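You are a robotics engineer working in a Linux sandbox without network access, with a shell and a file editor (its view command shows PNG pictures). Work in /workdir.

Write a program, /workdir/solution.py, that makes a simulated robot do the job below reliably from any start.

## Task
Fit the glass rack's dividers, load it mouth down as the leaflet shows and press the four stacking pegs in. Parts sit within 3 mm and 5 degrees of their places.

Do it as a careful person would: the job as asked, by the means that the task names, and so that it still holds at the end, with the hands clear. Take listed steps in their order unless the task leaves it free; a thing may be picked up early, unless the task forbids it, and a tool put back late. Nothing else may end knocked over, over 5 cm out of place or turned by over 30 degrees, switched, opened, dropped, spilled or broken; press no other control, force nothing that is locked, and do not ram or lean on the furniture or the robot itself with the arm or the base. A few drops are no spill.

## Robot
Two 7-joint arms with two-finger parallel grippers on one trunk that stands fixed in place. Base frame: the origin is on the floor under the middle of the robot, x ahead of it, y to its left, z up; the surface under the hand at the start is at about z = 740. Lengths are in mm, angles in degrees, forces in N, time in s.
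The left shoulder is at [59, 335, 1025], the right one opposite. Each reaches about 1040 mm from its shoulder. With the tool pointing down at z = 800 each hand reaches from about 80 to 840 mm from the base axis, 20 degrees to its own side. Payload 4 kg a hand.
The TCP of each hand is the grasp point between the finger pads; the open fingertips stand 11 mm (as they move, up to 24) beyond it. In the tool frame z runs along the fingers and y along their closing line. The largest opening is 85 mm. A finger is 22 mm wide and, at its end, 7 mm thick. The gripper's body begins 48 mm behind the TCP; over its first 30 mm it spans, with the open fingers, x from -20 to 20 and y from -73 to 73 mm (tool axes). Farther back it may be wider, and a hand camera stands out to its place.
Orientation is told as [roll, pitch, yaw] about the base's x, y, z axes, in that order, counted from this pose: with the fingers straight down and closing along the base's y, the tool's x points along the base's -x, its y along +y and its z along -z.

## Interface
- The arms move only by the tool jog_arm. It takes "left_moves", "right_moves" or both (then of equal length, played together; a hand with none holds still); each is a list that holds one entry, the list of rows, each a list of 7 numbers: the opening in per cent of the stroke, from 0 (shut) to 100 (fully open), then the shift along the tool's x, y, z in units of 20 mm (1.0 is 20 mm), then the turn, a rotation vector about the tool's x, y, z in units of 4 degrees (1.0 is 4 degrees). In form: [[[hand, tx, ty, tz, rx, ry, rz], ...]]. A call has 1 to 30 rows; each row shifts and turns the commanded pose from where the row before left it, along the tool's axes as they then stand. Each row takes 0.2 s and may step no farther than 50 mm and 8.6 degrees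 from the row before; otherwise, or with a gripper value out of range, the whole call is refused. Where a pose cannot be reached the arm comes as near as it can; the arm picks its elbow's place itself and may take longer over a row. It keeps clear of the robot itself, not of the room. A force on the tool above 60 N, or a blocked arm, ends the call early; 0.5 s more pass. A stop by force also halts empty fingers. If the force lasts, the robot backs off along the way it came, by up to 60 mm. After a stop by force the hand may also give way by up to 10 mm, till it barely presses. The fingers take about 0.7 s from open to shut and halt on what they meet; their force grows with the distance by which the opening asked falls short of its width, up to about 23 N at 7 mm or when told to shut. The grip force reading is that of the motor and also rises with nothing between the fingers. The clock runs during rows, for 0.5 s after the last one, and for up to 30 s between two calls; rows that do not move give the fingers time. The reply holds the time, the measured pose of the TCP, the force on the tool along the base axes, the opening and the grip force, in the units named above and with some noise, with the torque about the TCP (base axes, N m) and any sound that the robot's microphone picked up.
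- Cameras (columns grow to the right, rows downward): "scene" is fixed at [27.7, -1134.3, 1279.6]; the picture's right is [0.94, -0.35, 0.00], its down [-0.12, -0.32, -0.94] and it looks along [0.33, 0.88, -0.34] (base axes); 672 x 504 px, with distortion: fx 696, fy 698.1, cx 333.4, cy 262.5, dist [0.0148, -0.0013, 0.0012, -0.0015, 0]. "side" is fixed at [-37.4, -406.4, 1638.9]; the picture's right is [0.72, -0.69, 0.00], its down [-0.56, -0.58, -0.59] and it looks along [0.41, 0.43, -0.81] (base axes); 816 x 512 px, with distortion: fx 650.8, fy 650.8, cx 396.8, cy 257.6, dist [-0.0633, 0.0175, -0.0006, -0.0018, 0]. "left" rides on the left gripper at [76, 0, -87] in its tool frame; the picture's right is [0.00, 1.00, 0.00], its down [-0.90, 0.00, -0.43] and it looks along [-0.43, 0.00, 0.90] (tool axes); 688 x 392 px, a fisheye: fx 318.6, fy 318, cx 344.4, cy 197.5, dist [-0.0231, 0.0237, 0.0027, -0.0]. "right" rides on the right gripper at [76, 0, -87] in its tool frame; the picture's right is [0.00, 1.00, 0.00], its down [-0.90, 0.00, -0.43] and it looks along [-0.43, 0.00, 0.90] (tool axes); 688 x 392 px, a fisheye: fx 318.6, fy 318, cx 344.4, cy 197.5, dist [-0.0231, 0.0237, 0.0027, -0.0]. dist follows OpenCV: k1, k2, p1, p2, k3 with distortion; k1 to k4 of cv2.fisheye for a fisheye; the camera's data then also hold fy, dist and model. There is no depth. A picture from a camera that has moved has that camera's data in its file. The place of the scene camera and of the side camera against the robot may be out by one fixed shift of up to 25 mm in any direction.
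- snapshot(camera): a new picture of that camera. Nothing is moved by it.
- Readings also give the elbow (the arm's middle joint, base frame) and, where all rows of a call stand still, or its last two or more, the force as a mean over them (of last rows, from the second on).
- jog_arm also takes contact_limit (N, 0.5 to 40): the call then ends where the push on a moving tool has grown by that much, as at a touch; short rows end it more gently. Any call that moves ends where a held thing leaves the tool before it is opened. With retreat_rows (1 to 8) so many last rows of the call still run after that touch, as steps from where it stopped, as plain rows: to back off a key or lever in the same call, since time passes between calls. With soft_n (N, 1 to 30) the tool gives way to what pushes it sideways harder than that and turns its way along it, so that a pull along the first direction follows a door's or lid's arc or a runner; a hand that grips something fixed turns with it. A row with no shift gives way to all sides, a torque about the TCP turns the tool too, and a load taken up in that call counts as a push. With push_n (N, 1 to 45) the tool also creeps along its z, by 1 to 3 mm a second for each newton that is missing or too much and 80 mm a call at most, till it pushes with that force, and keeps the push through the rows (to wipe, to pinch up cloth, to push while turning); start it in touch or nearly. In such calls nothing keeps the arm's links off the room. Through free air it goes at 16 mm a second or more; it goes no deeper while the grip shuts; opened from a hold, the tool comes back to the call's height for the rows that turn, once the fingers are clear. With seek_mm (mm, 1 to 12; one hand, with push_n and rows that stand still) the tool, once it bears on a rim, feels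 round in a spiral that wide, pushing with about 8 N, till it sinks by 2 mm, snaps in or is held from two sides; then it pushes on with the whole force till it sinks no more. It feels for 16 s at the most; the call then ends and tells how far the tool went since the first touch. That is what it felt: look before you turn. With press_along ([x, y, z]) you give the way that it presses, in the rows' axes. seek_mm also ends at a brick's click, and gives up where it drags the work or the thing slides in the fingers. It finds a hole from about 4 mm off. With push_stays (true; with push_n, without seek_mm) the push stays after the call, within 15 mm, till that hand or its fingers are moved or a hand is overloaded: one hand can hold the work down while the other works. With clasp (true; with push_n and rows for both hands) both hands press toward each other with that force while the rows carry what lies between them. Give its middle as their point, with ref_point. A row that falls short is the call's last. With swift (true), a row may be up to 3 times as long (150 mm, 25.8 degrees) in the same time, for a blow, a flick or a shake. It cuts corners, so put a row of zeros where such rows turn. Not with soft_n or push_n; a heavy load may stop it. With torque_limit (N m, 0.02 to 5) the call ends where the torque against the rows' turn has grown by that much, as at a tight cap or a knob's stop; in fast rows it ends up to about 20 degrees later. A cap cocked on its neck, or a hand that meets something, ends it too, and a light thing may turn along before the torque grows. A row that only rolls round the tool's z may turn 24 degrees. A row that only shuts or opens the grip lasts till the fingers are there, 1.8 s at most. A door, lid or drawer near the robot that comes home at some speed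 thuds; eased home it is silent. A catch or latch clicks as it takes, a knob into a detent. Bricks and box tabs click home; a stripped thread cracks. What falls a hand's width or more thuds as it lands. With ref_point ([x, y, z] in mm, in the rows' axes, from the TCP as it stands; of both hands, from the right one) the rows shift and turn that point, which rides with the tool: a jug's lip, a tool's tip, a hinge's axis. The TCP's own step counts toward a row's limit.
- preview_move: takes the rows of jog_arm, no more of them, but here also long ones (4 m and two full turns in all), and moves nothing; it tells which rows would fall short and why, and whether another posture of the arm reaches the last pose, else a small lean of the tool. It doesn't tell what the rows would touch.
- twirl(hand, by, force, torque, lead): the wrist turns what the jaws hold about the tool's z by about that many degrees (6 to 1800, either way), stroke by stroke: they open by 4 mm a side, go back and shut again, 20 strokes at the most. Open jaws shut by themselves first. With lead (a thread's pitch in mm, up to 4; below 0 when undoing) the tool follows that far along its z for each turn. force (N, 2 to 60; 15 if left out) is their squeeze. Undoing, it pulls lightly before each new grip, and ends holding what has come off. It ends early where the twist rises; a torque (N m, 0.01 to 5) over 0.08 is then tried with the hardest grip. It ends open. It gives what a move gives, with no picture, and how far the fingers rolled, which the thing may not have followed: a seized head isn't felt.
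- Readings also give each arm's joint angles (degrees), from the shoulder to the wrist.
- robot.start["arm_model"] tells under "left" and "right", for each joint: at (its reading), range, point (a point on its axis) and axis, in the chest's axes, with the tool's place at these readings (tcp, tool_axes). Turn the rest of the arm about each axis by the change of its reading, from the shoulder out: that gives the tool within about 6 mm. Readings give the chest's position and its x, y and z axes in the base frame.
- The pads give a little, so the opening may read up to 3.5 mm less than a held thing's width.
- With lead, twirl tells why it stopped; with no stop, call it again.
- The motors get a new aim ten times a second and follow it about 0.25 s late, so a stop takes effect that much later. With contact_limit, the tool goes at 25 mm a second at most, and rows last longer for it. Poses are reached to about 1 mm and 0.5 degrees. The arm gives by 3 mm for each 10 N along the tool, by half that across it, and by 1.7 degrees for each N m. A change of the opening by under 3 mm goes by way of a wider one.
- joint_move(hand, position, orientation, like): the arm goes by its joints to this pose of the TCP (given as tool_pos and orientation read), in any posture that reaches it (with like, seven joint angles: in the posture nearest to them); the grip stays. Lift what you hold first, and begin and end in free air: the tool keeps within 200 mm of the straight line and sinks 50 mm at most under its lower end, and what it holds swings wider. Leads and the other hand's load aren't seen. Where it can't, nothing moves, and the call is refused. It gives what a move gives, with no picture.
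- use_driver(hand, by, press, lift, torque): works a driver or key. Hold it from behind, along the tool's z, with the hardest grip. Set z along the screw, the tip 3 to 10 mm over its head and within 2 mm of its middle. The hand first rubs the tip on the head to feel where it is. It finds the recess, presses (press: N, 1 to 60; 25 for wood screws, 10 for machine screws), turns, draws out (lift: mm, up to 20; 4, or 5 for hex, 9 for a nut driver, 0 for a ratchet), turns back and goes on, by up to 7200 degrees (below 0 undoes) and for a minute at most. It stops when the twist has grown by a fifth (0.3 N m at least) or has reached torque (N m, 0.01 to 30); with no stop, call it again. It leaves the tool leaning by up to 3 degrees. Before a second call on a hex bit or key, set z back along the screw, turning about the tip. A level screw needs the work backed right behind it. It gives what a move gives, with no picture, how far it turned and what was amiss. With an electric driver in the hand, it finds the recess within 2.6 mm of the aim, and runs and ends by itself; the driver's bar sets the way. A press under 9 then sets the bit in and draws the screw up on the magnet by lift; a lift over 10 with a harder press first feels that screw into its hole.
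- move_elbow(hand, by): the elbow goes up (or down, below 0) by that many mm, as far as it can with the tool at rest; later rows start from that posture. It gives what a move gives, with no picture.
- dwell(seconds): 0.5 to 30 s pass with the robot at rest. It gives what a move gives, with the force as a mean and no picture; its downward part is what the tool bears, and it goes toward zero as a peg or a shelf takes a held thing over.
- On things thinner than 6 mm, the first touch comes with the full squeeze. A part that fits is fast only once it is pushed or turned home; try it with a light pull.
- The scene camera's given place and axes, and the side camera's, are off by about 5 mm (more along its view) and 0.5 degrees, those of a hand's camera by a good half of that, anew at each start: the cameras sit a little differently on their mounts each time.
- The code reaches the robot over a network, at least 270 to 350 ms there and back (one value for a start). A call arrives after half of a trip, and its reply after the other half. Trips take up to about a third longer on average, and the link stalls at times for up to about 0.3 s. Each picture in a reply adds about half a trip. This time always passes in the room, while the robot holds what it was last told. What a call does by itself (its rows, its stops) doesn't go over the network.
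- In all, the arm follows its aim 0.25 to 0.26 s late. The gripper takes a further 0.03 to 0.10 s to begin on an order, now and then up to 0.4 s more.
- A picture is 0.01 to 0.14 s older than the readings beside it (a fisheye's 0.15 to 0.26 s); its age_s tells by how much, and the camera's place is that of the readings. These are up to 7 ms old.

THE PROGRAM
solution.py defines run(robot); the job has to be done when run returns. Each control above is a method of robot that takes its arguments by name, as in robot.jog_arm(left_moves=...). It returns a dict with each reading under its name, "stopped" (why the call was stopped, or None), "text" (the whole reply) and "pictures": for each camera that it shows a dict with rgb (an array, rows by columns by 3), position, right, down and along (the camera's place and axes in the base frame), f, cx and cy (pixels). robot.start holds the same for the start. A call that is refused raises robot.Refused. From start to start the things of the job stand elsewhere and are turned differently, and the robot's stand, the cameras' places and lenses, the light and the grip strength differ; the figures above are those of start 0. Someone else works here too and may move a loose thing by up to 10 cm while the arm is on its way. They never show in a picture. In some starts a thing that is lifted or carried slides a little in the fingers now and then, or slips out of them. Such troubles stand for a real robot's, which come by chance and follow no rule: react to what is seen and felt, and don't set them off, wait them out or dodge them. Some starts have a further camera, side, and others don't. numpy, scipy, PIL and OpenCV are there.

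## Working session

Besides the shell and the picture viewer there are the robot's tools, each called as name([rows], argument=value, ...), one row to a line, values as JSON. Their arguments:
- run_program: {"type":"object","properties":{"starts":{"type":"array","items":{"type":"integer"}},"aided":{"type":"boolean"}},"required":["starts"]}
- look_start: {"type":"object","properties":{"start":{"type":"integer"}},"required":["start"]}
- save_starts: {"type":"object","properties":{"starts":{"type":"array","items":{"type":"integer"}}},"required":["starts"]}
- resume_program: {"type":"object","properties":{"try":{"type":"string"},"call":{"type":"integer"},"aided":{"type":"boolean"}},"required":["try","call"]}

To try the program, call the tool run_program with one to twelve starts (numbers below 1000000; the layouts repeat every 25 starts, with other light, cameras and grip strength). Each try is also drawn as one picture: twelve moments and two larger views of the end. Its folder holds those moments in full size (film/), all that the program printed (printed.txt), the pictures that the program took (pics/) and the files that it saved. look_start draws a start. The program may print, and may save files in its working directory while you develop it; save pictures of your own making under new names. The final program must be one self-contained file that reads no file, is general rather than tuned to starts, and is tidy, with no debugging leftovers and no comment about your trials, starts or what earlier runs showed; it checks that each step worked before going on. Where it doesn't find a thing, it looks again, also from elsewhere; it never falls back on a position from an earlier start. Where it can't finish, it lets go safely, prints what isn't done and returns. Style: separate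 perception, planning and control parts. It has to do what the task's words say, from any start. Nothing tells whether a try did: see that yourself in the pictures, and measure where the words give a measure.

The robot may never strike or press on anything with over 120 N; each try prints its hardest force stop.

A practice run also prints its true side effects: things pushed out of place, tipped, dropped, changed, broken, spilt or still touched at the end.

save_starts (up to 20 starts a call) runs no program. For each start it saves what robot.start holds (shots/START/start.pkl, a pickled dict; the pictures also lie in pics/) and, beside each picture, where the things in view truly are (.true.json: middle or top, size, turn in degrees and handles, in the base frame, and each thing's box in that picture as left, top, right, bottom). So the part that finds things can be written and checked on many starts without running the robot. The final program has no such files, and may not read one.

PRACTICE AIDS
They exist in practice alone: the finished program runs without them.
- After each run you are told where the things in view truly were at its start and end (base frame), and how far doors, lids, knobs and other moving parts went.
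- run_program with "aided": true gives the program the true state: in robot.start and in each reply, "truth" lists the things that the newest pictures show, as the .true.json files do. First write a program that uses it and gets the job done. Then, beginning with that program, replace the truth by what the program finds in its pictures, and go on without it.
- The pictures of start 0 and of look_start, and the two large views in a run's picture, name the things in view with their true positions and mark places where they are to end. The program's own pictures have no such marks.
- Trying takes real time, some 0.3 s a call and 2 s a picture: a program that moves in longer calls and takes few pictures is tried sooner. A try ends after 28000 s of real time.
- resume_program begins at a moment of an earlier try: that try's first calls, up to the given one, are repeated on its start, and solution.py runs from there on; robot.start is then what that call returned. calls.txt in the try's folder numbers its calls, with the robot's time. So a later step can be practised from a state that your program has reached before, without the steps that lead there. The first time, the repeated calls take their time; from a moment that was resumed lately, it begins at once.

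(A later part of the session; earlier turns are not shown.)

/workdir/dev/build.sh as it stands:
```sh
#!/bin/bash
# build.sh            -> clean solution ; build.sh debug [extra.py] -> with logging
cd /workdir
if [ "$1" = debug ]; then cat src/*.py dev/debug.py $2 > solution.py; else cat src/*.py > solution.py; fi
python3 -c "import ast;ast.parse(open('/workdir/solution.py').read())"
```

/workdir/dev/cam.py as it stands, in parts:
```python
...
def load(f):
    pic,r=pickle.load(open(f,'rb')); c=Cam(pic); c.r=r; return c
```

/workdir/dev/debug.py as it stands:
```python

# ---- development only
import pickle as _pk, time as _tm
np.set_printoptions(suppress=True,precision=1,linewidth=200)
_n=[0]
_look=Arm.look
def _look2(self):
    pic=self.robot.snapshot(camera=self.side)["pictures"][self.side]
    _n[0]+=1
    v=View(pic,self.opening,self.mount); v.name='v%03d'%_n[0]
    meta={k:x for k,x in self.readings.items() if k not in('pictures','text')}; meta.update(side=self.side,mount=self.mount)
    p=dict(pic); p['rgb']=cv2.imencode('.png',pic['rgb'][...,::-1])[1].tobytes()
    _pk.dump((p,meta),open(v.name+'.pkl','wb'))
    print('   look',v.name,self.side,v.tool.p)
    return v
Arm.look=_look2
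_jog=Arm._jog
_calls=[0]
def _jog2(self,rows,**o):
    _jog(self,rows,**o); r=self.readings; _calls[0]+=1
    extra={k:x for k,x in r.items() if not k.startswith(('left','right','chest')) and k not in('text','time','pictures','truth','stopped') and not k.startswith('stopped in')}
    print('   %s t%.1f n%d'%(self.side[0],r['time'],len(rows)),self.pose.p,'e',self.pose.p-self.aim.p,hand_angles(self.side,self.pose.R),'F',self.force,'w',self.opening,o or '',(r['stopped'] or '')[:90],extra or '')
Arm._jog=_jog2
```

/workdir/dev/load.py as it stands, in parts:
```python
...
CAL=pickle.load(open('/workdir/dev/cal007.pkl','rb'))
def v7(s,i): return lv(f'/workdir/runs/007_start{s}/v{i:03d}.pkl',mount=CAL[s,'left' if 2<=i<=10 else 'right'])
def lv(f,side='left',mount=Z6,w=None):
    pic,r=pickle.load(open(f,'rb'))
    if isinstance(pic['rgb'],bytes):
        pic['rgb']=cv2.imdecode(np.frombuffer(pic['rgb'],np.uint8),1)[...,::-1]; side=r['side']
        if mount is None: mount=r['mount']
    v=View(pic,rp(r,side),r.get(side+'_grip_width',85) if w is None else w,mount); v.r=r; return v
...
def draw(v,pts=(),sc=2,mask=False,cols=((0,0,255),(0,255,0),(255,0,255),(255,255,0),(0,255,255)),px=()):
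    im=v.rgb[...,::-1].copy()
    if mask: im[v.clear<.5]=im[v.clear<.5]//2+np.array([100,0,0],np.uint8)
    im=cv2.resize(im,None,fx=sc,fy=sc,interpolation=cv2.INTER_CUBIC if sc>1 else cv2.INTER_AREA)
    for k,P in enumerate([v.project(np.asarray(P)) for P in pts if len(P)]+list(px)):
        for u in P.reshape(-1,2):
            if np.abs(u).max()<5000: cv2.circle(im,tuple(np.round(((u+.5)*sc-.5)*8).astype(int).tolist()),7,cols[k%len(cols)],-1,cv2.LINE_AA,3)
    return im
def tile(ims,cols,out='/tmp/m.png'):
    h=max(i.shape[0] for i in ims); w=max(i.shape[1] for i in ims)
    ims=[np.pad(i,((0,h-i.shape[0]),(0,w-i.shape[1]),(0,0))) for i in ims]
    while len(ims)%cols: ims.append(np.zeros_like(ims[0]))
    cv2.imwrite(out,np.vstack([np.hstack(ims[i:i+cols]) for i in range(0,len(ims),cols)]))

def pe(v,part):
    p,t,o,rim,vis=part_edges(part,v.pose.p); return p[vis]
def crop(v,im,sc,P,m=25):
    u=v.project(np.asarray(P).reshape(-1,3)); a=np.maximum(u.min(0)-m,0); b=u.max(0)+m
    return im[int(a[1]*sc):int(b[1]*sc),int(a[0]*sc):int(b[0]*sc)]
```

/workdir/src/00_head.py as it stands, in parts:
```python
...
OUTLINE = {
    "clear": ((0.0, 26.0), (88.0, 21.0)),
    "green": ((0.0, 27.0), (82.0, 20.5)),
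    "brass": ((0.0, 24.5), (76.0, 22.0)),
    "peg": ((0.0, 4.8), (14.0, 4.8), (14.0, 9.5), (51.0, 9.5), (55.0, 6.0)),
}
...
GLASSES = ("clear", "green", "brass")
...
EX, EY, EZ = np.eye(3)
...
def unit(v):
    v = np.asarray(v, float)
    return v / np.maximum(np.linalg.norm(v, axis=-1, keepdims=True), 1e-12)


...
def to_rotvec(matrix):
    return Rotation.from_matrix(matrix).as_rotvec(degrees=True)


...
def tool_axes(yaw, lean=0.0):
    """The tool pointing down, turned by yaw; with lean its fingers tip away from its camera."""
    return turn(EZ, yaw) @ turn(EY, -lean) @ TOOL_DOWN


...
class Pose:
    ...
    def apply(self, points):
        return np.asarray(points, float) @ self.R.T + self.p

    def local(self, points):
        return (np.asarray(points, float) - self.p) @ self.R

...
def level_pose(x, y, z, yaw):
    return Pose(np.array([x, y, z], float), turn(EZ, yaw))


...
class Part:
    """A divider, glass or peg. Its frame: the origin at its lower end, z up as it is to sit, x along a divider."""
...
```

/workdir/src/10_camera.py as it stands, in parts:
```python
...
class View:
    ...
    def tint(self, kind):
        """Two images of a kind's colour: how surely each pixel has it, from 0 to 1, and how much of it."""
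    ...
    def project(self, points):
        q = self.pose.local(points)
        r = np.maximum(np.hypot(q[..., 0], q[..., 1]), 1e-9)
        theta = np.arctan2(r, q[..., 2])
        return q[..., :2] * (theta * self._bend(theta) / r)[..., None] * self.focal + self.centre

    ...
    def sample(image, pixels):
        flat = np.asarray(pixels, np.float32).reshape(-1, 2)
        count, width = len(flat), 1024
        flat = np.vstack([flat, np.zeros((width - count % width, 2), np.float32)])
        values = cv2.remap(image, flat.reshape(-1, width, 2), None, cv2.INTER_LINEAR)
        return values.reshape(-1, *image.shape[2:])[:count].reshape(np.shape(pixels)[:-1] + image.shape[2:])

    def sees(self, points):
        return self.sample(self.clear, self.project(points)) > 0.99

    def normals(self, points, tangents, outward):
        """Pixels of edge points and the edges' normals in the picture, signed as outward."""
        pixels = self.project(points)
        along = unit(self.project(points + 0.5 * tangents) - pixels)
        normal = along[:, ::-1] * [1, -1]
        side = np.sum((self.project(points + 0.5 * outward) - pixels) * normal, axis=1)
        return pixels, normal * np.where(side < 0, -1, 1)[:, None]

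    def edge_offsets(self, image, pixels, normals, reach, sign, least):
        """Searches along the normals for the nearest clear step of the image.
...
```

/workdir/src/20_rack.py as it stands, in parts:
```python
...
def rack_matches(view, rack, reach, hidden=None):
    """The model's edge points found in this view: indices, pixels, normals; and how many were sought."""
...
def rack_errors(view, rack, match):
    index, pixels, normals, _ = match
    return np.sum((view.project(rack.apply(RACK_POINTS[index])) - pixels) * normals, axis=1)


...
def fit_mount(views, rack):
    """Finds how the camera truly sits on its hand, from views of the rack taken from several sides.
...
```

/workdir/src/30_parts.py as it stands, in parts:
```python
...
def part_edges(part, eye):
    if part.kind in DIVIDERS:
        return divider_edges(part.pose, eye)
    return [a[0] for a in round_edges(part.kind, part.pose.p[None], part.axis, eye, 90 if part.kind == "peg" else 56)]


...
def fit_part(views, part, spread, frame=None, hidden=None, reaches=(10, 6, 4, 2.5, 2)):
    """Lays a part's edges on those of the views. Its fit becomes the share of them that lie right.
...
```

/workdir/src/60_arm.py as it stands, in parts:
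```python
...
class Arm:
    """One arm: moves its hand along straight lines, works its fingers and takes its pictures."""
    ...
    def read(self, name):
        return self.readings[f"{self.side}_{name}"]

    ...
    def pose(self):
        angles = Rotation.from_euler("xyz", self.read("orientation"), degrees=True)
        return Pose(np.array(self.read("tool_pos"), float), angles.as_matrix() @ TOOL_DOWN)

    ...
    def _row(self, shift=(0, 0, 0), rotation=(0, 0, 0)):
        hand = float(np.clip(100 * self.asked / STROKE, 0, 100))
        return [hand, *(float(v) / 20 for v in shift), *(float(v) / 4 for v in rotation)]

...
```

View /tmp/m.png

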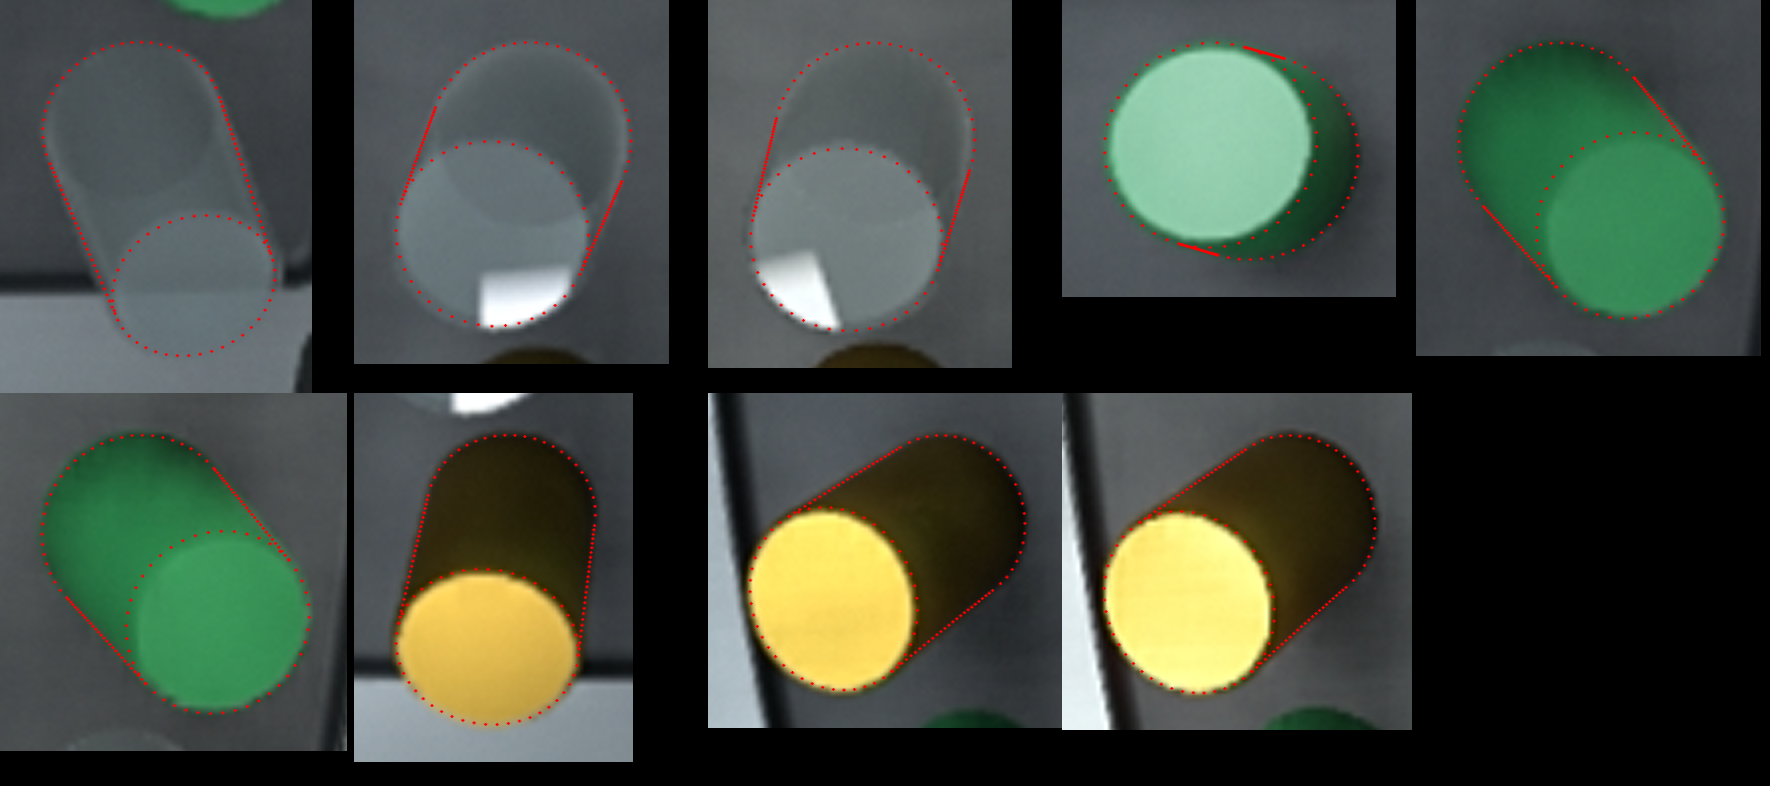

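```bash
cd /workdir && cat > /tmp/a.py <<'EOF'
exec(open('/workdir/dev/load.py').read())
out={}
for s in (0,4,8,11,27,31,32,35):
    V=lambda i: lv(f'/workdir/runs/007_start{s}/v{i:03d}.pkl')
    rack=level_pose(*CAL[s,'rack'][0],CAL[s,'rack'][1])
    for side,ids in (('left',(2,3,4,5,9,6)),('right',(11,12,13,14,17,15))):
        cal=[V(i) for i in ids]
        m,rk,sh=fit_mount(cal,rack)
        rms=[np.sqrt(np.median(rack_errors(v,rk,rack_matches(v,rk,2))**2)) for v in cal]
        m2,rk2,sh2=fit_mount(cal[:5],rack)
        out[s,side]=m2; out[s,'rack']=(rk2.p,rk2.yaw)
        print(s,side[0],m,rk.p,round(rk.yaw,2),np.round(rms,2),'|',m2,rk2.p,round(rk2.yaw,2),round(sh2,2))
pickle.dump(out,open('/workdir/dev/cal007.pkl','wb'))
EOF
python3 /tmp/a.py
```

```text
0 l [ 3.24  1.47  1.34 -0.13  0.05 -0.02] [418.8   -8.45 740.65] 83.38 [0.23 0.14 0.16 0.14 0.18 0.23] | [ 3.23  1.38  1.9  -0.1   0.05 -0.01] [418.8   -8.43 740.  ] 83.36 0.81
0 r [ 1.89 -1.18 -3.35 -0.21  0.34 -0.09] [418.94  -8.84 739.05] 83.37 [0.24 0.16 0.2  0.15 0.2  0.12] | [ 1.98 -0.76 -4.23 -0.2   0.33 -0.09] [418.92  -8.85 740.  ] 83.36 0.86
4 l [ 2.03 -2.54 -0.25 -0.11  0.14 -0.03] [566.46 -97.88 739.27] 9.7 [0.14 0.22 0.26 0.14 0.17 0.19] | [ 2.07 -2.35 -0.89 -0.12  0.13 -0.04] [566.43 -97.89 740.  ] 9.68 0.88
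4 r [-0.7   1.36 -2.37 -0.36 -0.17  0.13] [566.6  -97.57 738.53] 9.56 [0.16 0.21 0.18 0.2  0.17 0.22] | [-0.77  1.92 -3.64 -0.37 -0.16  0.13] [566.64 -97.58 739.98] 9.58 0.87
8 l [ 3.3  -1.69  1.83 -0.34 -0.13  0.27] [463.06  97.56 740.56] 169.01 [0.19 0.19 0.25 0.21 0.16 0.22] | [ 3.32 -1.79  2.32 -0.32 -0.14  0.25] [463.05  97.53 740.02] 169.0 0.81
8 r [ 3.36  0.65 -1.8   0.03  0.02  0.05] [463.36  97.87 739.11] 169.13 [0.2  0.21 0.15 0.29 0.14 0.29] | [ 3.56  0.91 -2.62  0.02 -0.01  0.06] [463.3   97.88 739.99] 169.12 0.89
11 l [ 0.19 -1.67  5.55 -0.18  0.34  0.26] [516.92  14.17 739.54] -178.73 [0.16 0.28 0.18 0.15 0.19 0.18] | [ 0.12 -1.52  5.11 -0.19  0.35  0.26] [516.91  14.17 740.01] -178.73 0.88
11 r [-0.39 -4.03 -4.21 -0.03  0.13  0.04] [516.91  13.62 738.83] -178.81 [0.39 0.27 0.27 0.28 0.38 0.29] | [-0.41 -3.5  -5.28 -0.03  0.13  0.04] [516.92  13.61 739.99] -178.79 0.82
27 l [-1.1   0.94  0.89 -0.13  0.26 -0.4 ] [515.2   24.75 739.75] 0.55 [0.29 0.17 0.24 0.16 0.25 0.3 ] | [-1.06  0.9   0.68 -0.16  0.25 -0.41] [515.2   24.75 740.  ] 0.56 0.86
27 r [ 2.46 -0.08 -0.03  0.05 -0.04  0.  ] [515.21  24.98 737.97] 0.42 [0.17 0.19 0.27 0.26 0.1  0.21] | [ 2.45  0.79 -1.87  0.05 -0.05 -0.  ] [515.24  24.96 740.  ] 0.43 0.86
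31 l [ 1.35  0.71 -2.84 -0.06 -0.15 -0.03] [521.17  43.68 739.92] -1.05 [0.25 0.2  0.22 0.22 0.19 0.23] | [ 1.43  0.79 -2.9  -0.05 -0.16 -0.03] [521.18  43.68 739.99] -1.05 0.78
31 r [ 2.63  1.52  3.8  -0.11 -0.19 -0.02] [521.42  43.79 738.  ] -1.03 [0.17 0.26 0.24 0.2  0.13 0.25] | [ 2.59  2.25  2.04 -0.13 -0.18 -0.01] [521.41  43.79 740.01] -1.02 0.87
32 l [-1.66 -2.31  0.8  -0.03  0.1  -0.  ] [431.93 -46.4  739.58] 11.26 [0.33 0.28 0.36 0.33 0.31 0.38] | [-1.55 -2.36  0.42 -0.07  0.08  0.01] [431.95 -46.4  740.  ] 11.23 0.83
32 r [-1.19 -1.02  1.55 -0.09 -0.09 -0.05] [432.08 -46.17 738.86] 11.24 [0.43 0.33 0.34 0.27 0.39 0.37] | [-1.2  -0.6   0.55 -0.1  -0.09 -0.05] [432.08 -46.17 739.99] 11.26 0.87
35 l [ 0.43 -1.13  3.   -0.05  0.25  0.16] [506.12  -4.45 740.72] -8.91 [0.19 0.32 0.22 0.31 0.15 0.18] | [ 0.58 -1.5   3.68 -0.07  0.22  0.18] [506.15  -4.46 740.01] -8.95 0.78
35 r [-1.74  1.82  2.09 -0.62 -0.13  0.09] [505.89  -4.43 738.47] -8.94 [0.45 0.27 0.32 0.29 0.35 0.36] | [-1.71  2.49  0.71 -0.61 -0.14  0.1 ] [505.89  -4.44 740.  ] -8.94 0.82
```

```bash
cd /workdir && python3 - <<'EOF'
import pickle,numpy as np
d=pickle.load(open('shots/0/start.pkl','rb'))
m=d['arm_model']
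for k,v in m['left'].items():
    if k=='joints':
        for j in v: print(j)
    else: print(k,v)
print([k for k in d])
EOF
cat > dev/e6.py <<'EOF'
def run(robot):
    rd=dict(robot.start); L=Arm(robot,'left',rd); L.asked=85
    P=lambda x,y,z,yaw=0,lean=0: Pose(np.array([x,y,z],float),tool_axes(yaw,lean))
    def pv(*ws):
        rows=[];a=L.aim
        for w in ws:
            rows.append(L._row(a.local(w.p),to_rotvec(a.R.T@w.R))); a=w
        t=_tm.time()
        try: r=robot.preview_move(left_moves=[rows])
        except robot.Refused as e: r=str(e)
        print(round(_tm.time()-t,2),r if isinstance(r,str) else {k:v for k,v in r.items() if k!='text'},flush=True)
        if not isinstance(r,str): print('TEXT',r['text'][:500])
    pv(P(600,0,900))
    pv(P(600,0,900),P(690,-190,850),P(600,0,900))
    pv(P(600,0,900,90),P(600,0,900,180),P(600,0,900,270),P(600,0,900,350))
EOF
dev/build.sh debug dev/e6.py
```

```text
at [-10.09, 32.4, -48.76, 79.5, 24.25, 78.84, 141.16]
range [[-175.0, 175.0], [-126.0, 126.0], [-175.0, 175.0], [2.0, 145.0], [-175.0, 175.0], [-117.0, 117.0], [-175.0, 175.0]]
point [[60.0, 330.0, -128.4], [59.1, 335.3, 0.0], [168.9, 361.3, 177.6], [276.7, 376.2, 357.8], [432.8, 243.2, 320.1], [513.6, 177.9, 299.6], [513.5, 177.8, 132.1]]
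axis [[0.0, 0.0, -1.0], [-0.1752, 0.9845, 0.0], [0.5276, 0.0939, 0.8443], [0.5096, 0.7602, -0.4029], [0.7645, -0.615, -0.1935], [0.6268, 0.7792, 0.0], [0.0, 0.0, -1.0]]
slides [False, False, False, False, False, False, False]
tcp [513.5, 177.8, -9.9]
tool_axes [[-1.0, -0.0004, 0.0], [-0.0004, 1.0, 0.0], [0.0, 0.0, -1.0]]
['stopped', 'text', 'time', 'left_tool_pos', 'left_orientation', 'left_ft_force', 'left_wrist_torque', 'left_grip_width', 'left_finger_force', 'left_joint angles', 'left_elbow', 'right_tool_pos', 'right_orientation', 'right_ft_force', 'right_wrist_torque', 'right_grip_width', 'right_finger_force', 'right_joint angles', 'right_elbow', 'chest position', 'chest axes', 'pictures', 'arm_model']
```

run_program(starts=[0])

```text
start 0: the program ran to its end; ended at 1 s after 3 calls; force stops 0; side effects: none; picture: runs/008_start0/film.png
truly, at the start (base frame, mm): 
truly, at the end (base frame, mm): 
0.29 {'stopped': None, 'every row is in reach': '', 'pictures': {}}
TEXT every row is in reach
0.48 {'stopped': None, 'left hand would fall short': 'row 2, 3 (row 2: joint 4 at its end (1 is at the shoulder); short by 113.0 mm and 0.0 degrees; another posture of the arm reaches the last pose)', 'pictures': {}}
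TEXT left hand would fall short: row 2, 3 (row 2: joint 4 at its end (1 is at the shoulder); short by 113.0 mm and 0.0 degrees; another posture of the arm reaches the last pose)
0.32 {'stopped': None, 'every row is in reach': '', 'pictures': {}}
TEXT every row is in reach
```

```bash
cd /workdir && cat > /tmp/a.py <<'EOF'
exec(open('/workdir/dev/load.py').read())
from scipy.optimize import minimize
ims=[]
for s in (0,32,8):
    rk=CAL[s,'rack'][0]
    vs=[v7(s,i) for i in (2,11,8,4,13,17,3)]
    hp=[cv2.GaussianBlur(v.grey,(0,0),1.5)-cv2.GaussianBlur(v.grey,(0,0),8) for v in vs]
    def plane(x,tilt,yaw,a,b):
        P=level_pose(x,rk[1],740,yaw); return P.apply(np.stack([b*np.cos(np.radians(tilt)),-a,b*np.sin(np.radians(tilt))],-1))
    a,b=np.meshgrid(np.arange(-150,150,3.),np.arange(20,200,3.))
    def sc(q):
        P=plane(*q,a,b); I=[];M=[]
        for v,h in zip(vs,hp):
            u=v.project(P); M.append(v.sample(v.clear,u)); I.append(v.sample(h,u)*M[-1])
        I=np.array(I); return -((I.sum(0)**2).sum()-(I**2).sum())/(I**2).sum()
    best=min(((sc((x,t,0)),x,t) for x in np.arange(rk[0]+110,rk[0]+200,4) for t in range(40,71,3)))
    q=minimize(sc,[best[1],best[2],0],method='Nelder-Mead',options=dict(initial_simplex=np.array([best[1],best[2],0])+np.vstack([np.zeros(3),np.eye(3)*2])))
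    print(s,rk,q.x,q.fun)
    A,B=np.meshgrid(np.arange(-250,250,1.),np.arange(380,-20,-1.)); P=plane(*q.x,A,B)
    acc=0;w=0
    for v in vs:
        u=v.project(P); m=v.sample(v.clear,u)/np.linalg.norm(P-v.pose.p,axis=-1)**6; acc=acc+v.sample(v.rgb,u)*m[...,None]; w=w+m
    im=(acc/np.maximum(w,1e-30)[...,None]).astype(np.uint8)[...,::-1].copy()
    ims.append(cv2.resize(im,None,fx=2,fy=2))
tile(ims[:2],2)
EOF
python3 /tmp/a.py
```

```text
0 [418.92  -8.85 740.  ] [568.4   59.86   0.23] -3.2034246921539307
32 [432.08 -46.17 739.99] [666.95  60.22   0.11] -3.135453939437866
8 [463.3   97.88 739.99] [666.7   60.02   0.03] -3.149536609649658
```

View /tmp/m.png

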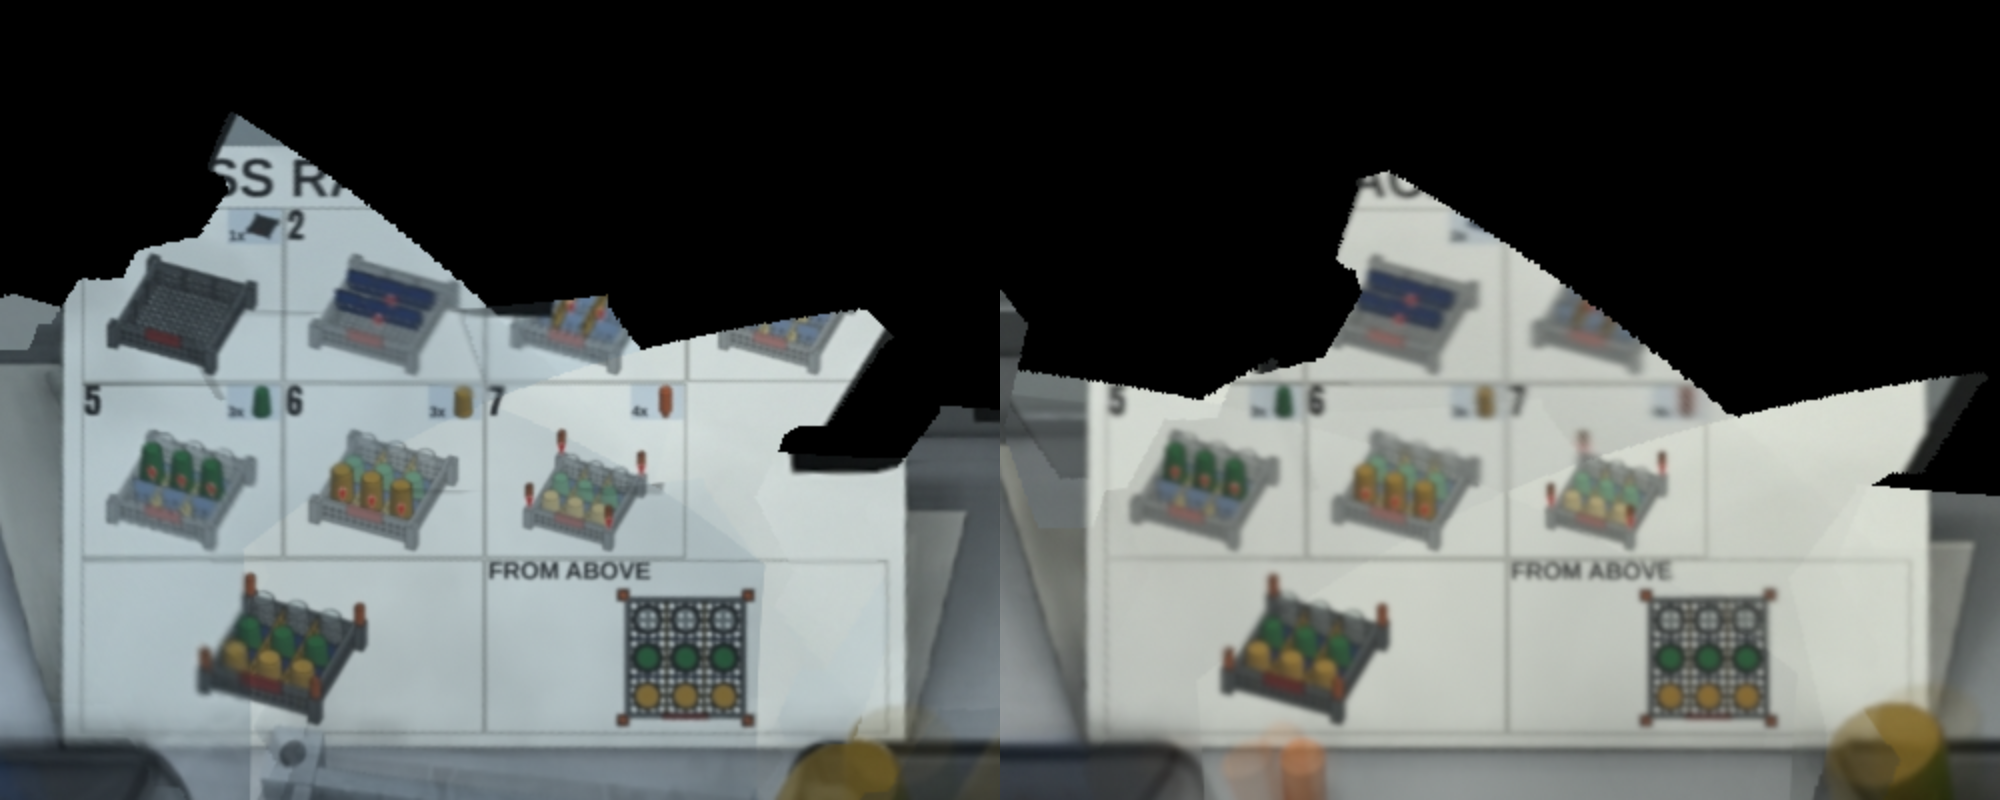

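```bash
cd /workdir
cat > /tmp/a.py <<'EOF'
exec(open('/workdir/dev/load.py').read())
from scipy.optimize import minimize
res=pickle.load(open('/tmp/res.pkl','rb'))
def mk(t): return Part(t[0],Pose(t[1],t[2]),t[3])
data={k:[] for k in GLASSES}
cal={}
for s in (0,4,8,27,31,32):
    V=lambda i: lv(f'/workdir/runs/007_start{s}/v{i:03d}.pkl')
    m,rk,sh=fit_mount([V(i) for i in (11,12,13,14,17,15)],level_pose(*CAL[s,'rack'][0],CAL[s,'rack'][1]))
    vs=[lv(f'/workdir/runs/007_start{s}/v{i:03d}.pkl',mount=m) for i in (11,16,17,12)]
    col=[mk(t) for k in ('green','brass') for t in res[s,k]]
    for p in col: p.pose.p[2]=rk.p[2]+4; data[p.kind].append((vs,p))
    for t in res[s,'clear']:
        p=mk(t); p.pose.p[2]=rk.p[2]+4
        if min(np.linalg.norm((p.middle-c.middle)[:2]) for c in col)>50 and p.fit>.45: data['clear'].append((vs,p))
OUTLINE.update(clear=((0,26.2),(83,20.5),(88,19)),green=((0,26.7),(77,20.3),(82,17.8)),brass=((0,24.2),(71,21.5),(76,20)))
for k in GLASSES:
    for it in range(5):
        M=[];fits=[]
        for vs,p in data[k]:
            q=fit_part(vs,p,(10,10,0,0,0,0),reaches=(3,2.5,2)); fits.append(q.fit); p.pose=q.pose
            for v in vs:
                P,T,O,rim,seen=part_edges(q,v.pose.p); ok=seen&v.sees(P)
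                U,N=v.normals(P,T,O)
                off,f=v.edge_offsets(v.grey,U,N,2.5,0,2. if k=='clear' else 6)
                if k!='clear':
                    o2,f2=v.edge_offsets(v.tint(k)[1],U,N,2.5,-1,6); off=np.where(rim,o2,off); f=np.where(rim,f2,f)
                ok&=f; M.append((v,q,ok,U+off[:,None]*N,N))
        o=OUTLINE[k]; x0=np.array([o[0][1],o[1][0],o[1][1],o[2][1],o[2][0]])
        rows=[];e0=None
        Ps=[]
        for v,q,ok,U,N in M:
            P=part_edges(q,v.pose.p)[0][ok]; l=q.pose.local(P); h=l[:,2]; rad=unit(l*[1,1,0]); U=U[ok];N=N[ok]
            w0=np.clip(1-h/x0[1],0,1)[:,None]; w2=(h>x0[1]+.01)[:,None]*1.; w1=1-w0-w2
            e=np.sum((v.project(P)-U)*N,1)
            rows.append(np.column_stack([(np.sum((v.project(P+.1*d)-U)*N,1)-e)/.1 for d in (rad*w0,EZ*w1,rad*w1,rad*w2,EZ*w2)]+[e]))
        A=np.vstack(rows)
        x=x0+least_squares(lambda x:np.r_[A[:,:5]@x+A[:,5],x*1.],np.zeros(5),loss='cauchy',f_scale=.7).x
        OUTLINE[k]=((0,x[0]),(x[1],x[2]),(x[4],x[3])); print(k,np.array(OUTLINE[k]).ravel(),np.mean(fits).round(2),np.median(np.abs(A[:,5])).round(2))
ims=[]
for k in GLASSES:
    for j in (0,1,4):
        vs,p=data[k][j]; v=vs[1]
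        ims.append(crop(v,draw(v,[pe(v,p)],sc=4),4,pe(v,p),10))
for n in 'bcde':
    v=lv('/workdir/runs/006_start1/p_%s.pkl'%n); ims.append(draw(v,sc=4)[760:1260,1200:1560])
v=v7(4,7); ims.append(draw(v,sc=6)[650:900,1200:1600])
tile(ims,5)
EOF
python3 /tmp/a.py
```

```text
clear [ 0.   26.16 75.15 21.5  88.05 19.12] 0.69 0.52
clear [ 0.   26.1  61.22 22.66 88.07 19.02] 0.72 0.44
clear [ 0.   26.09 49.65 23.38 88.1  18.97] 0.72 0.4
clear [ 0.   26.06 43.36 23.83 88.11 18.96] 0.72 0.41
clear [ 0.   26.05 42.96 23.91 88.12 18.95] 0.71 0.42
green [ 0.   26.6  78.35 20.43 82.38 18.68] 0.9 0.33
green [ 0.   26.53 78.4  20.45 82.59 18.68] 0.95 0.2
green [ 0.   26.52 78.4  20.45 82.65 18.67] 0.95 0.2
green [ 0.   26.51 78.41 20.46 82.66 18.67] 0.95 0.2
green [ 0.   26.51 78.42 20.46 82.67 18.67] 0.95 0.2
brass [ 0.   24.02 71.27 21.83 75.69 20.67] 0.77 0.45
brass [ 0.   23.89 70.31 21.97 76.02 20.66] 0.79 0.3
brass [ 0.   23.81 68.88 22.1  76.23 20.64] 0.8 0.28
brass [ 0.   23.77 66.85 22.21 76.33 20.63] 0.8 0.27
brass [ 0.   23.75 64.09 22.33 76.39 20.67] 0.81 0.27
```

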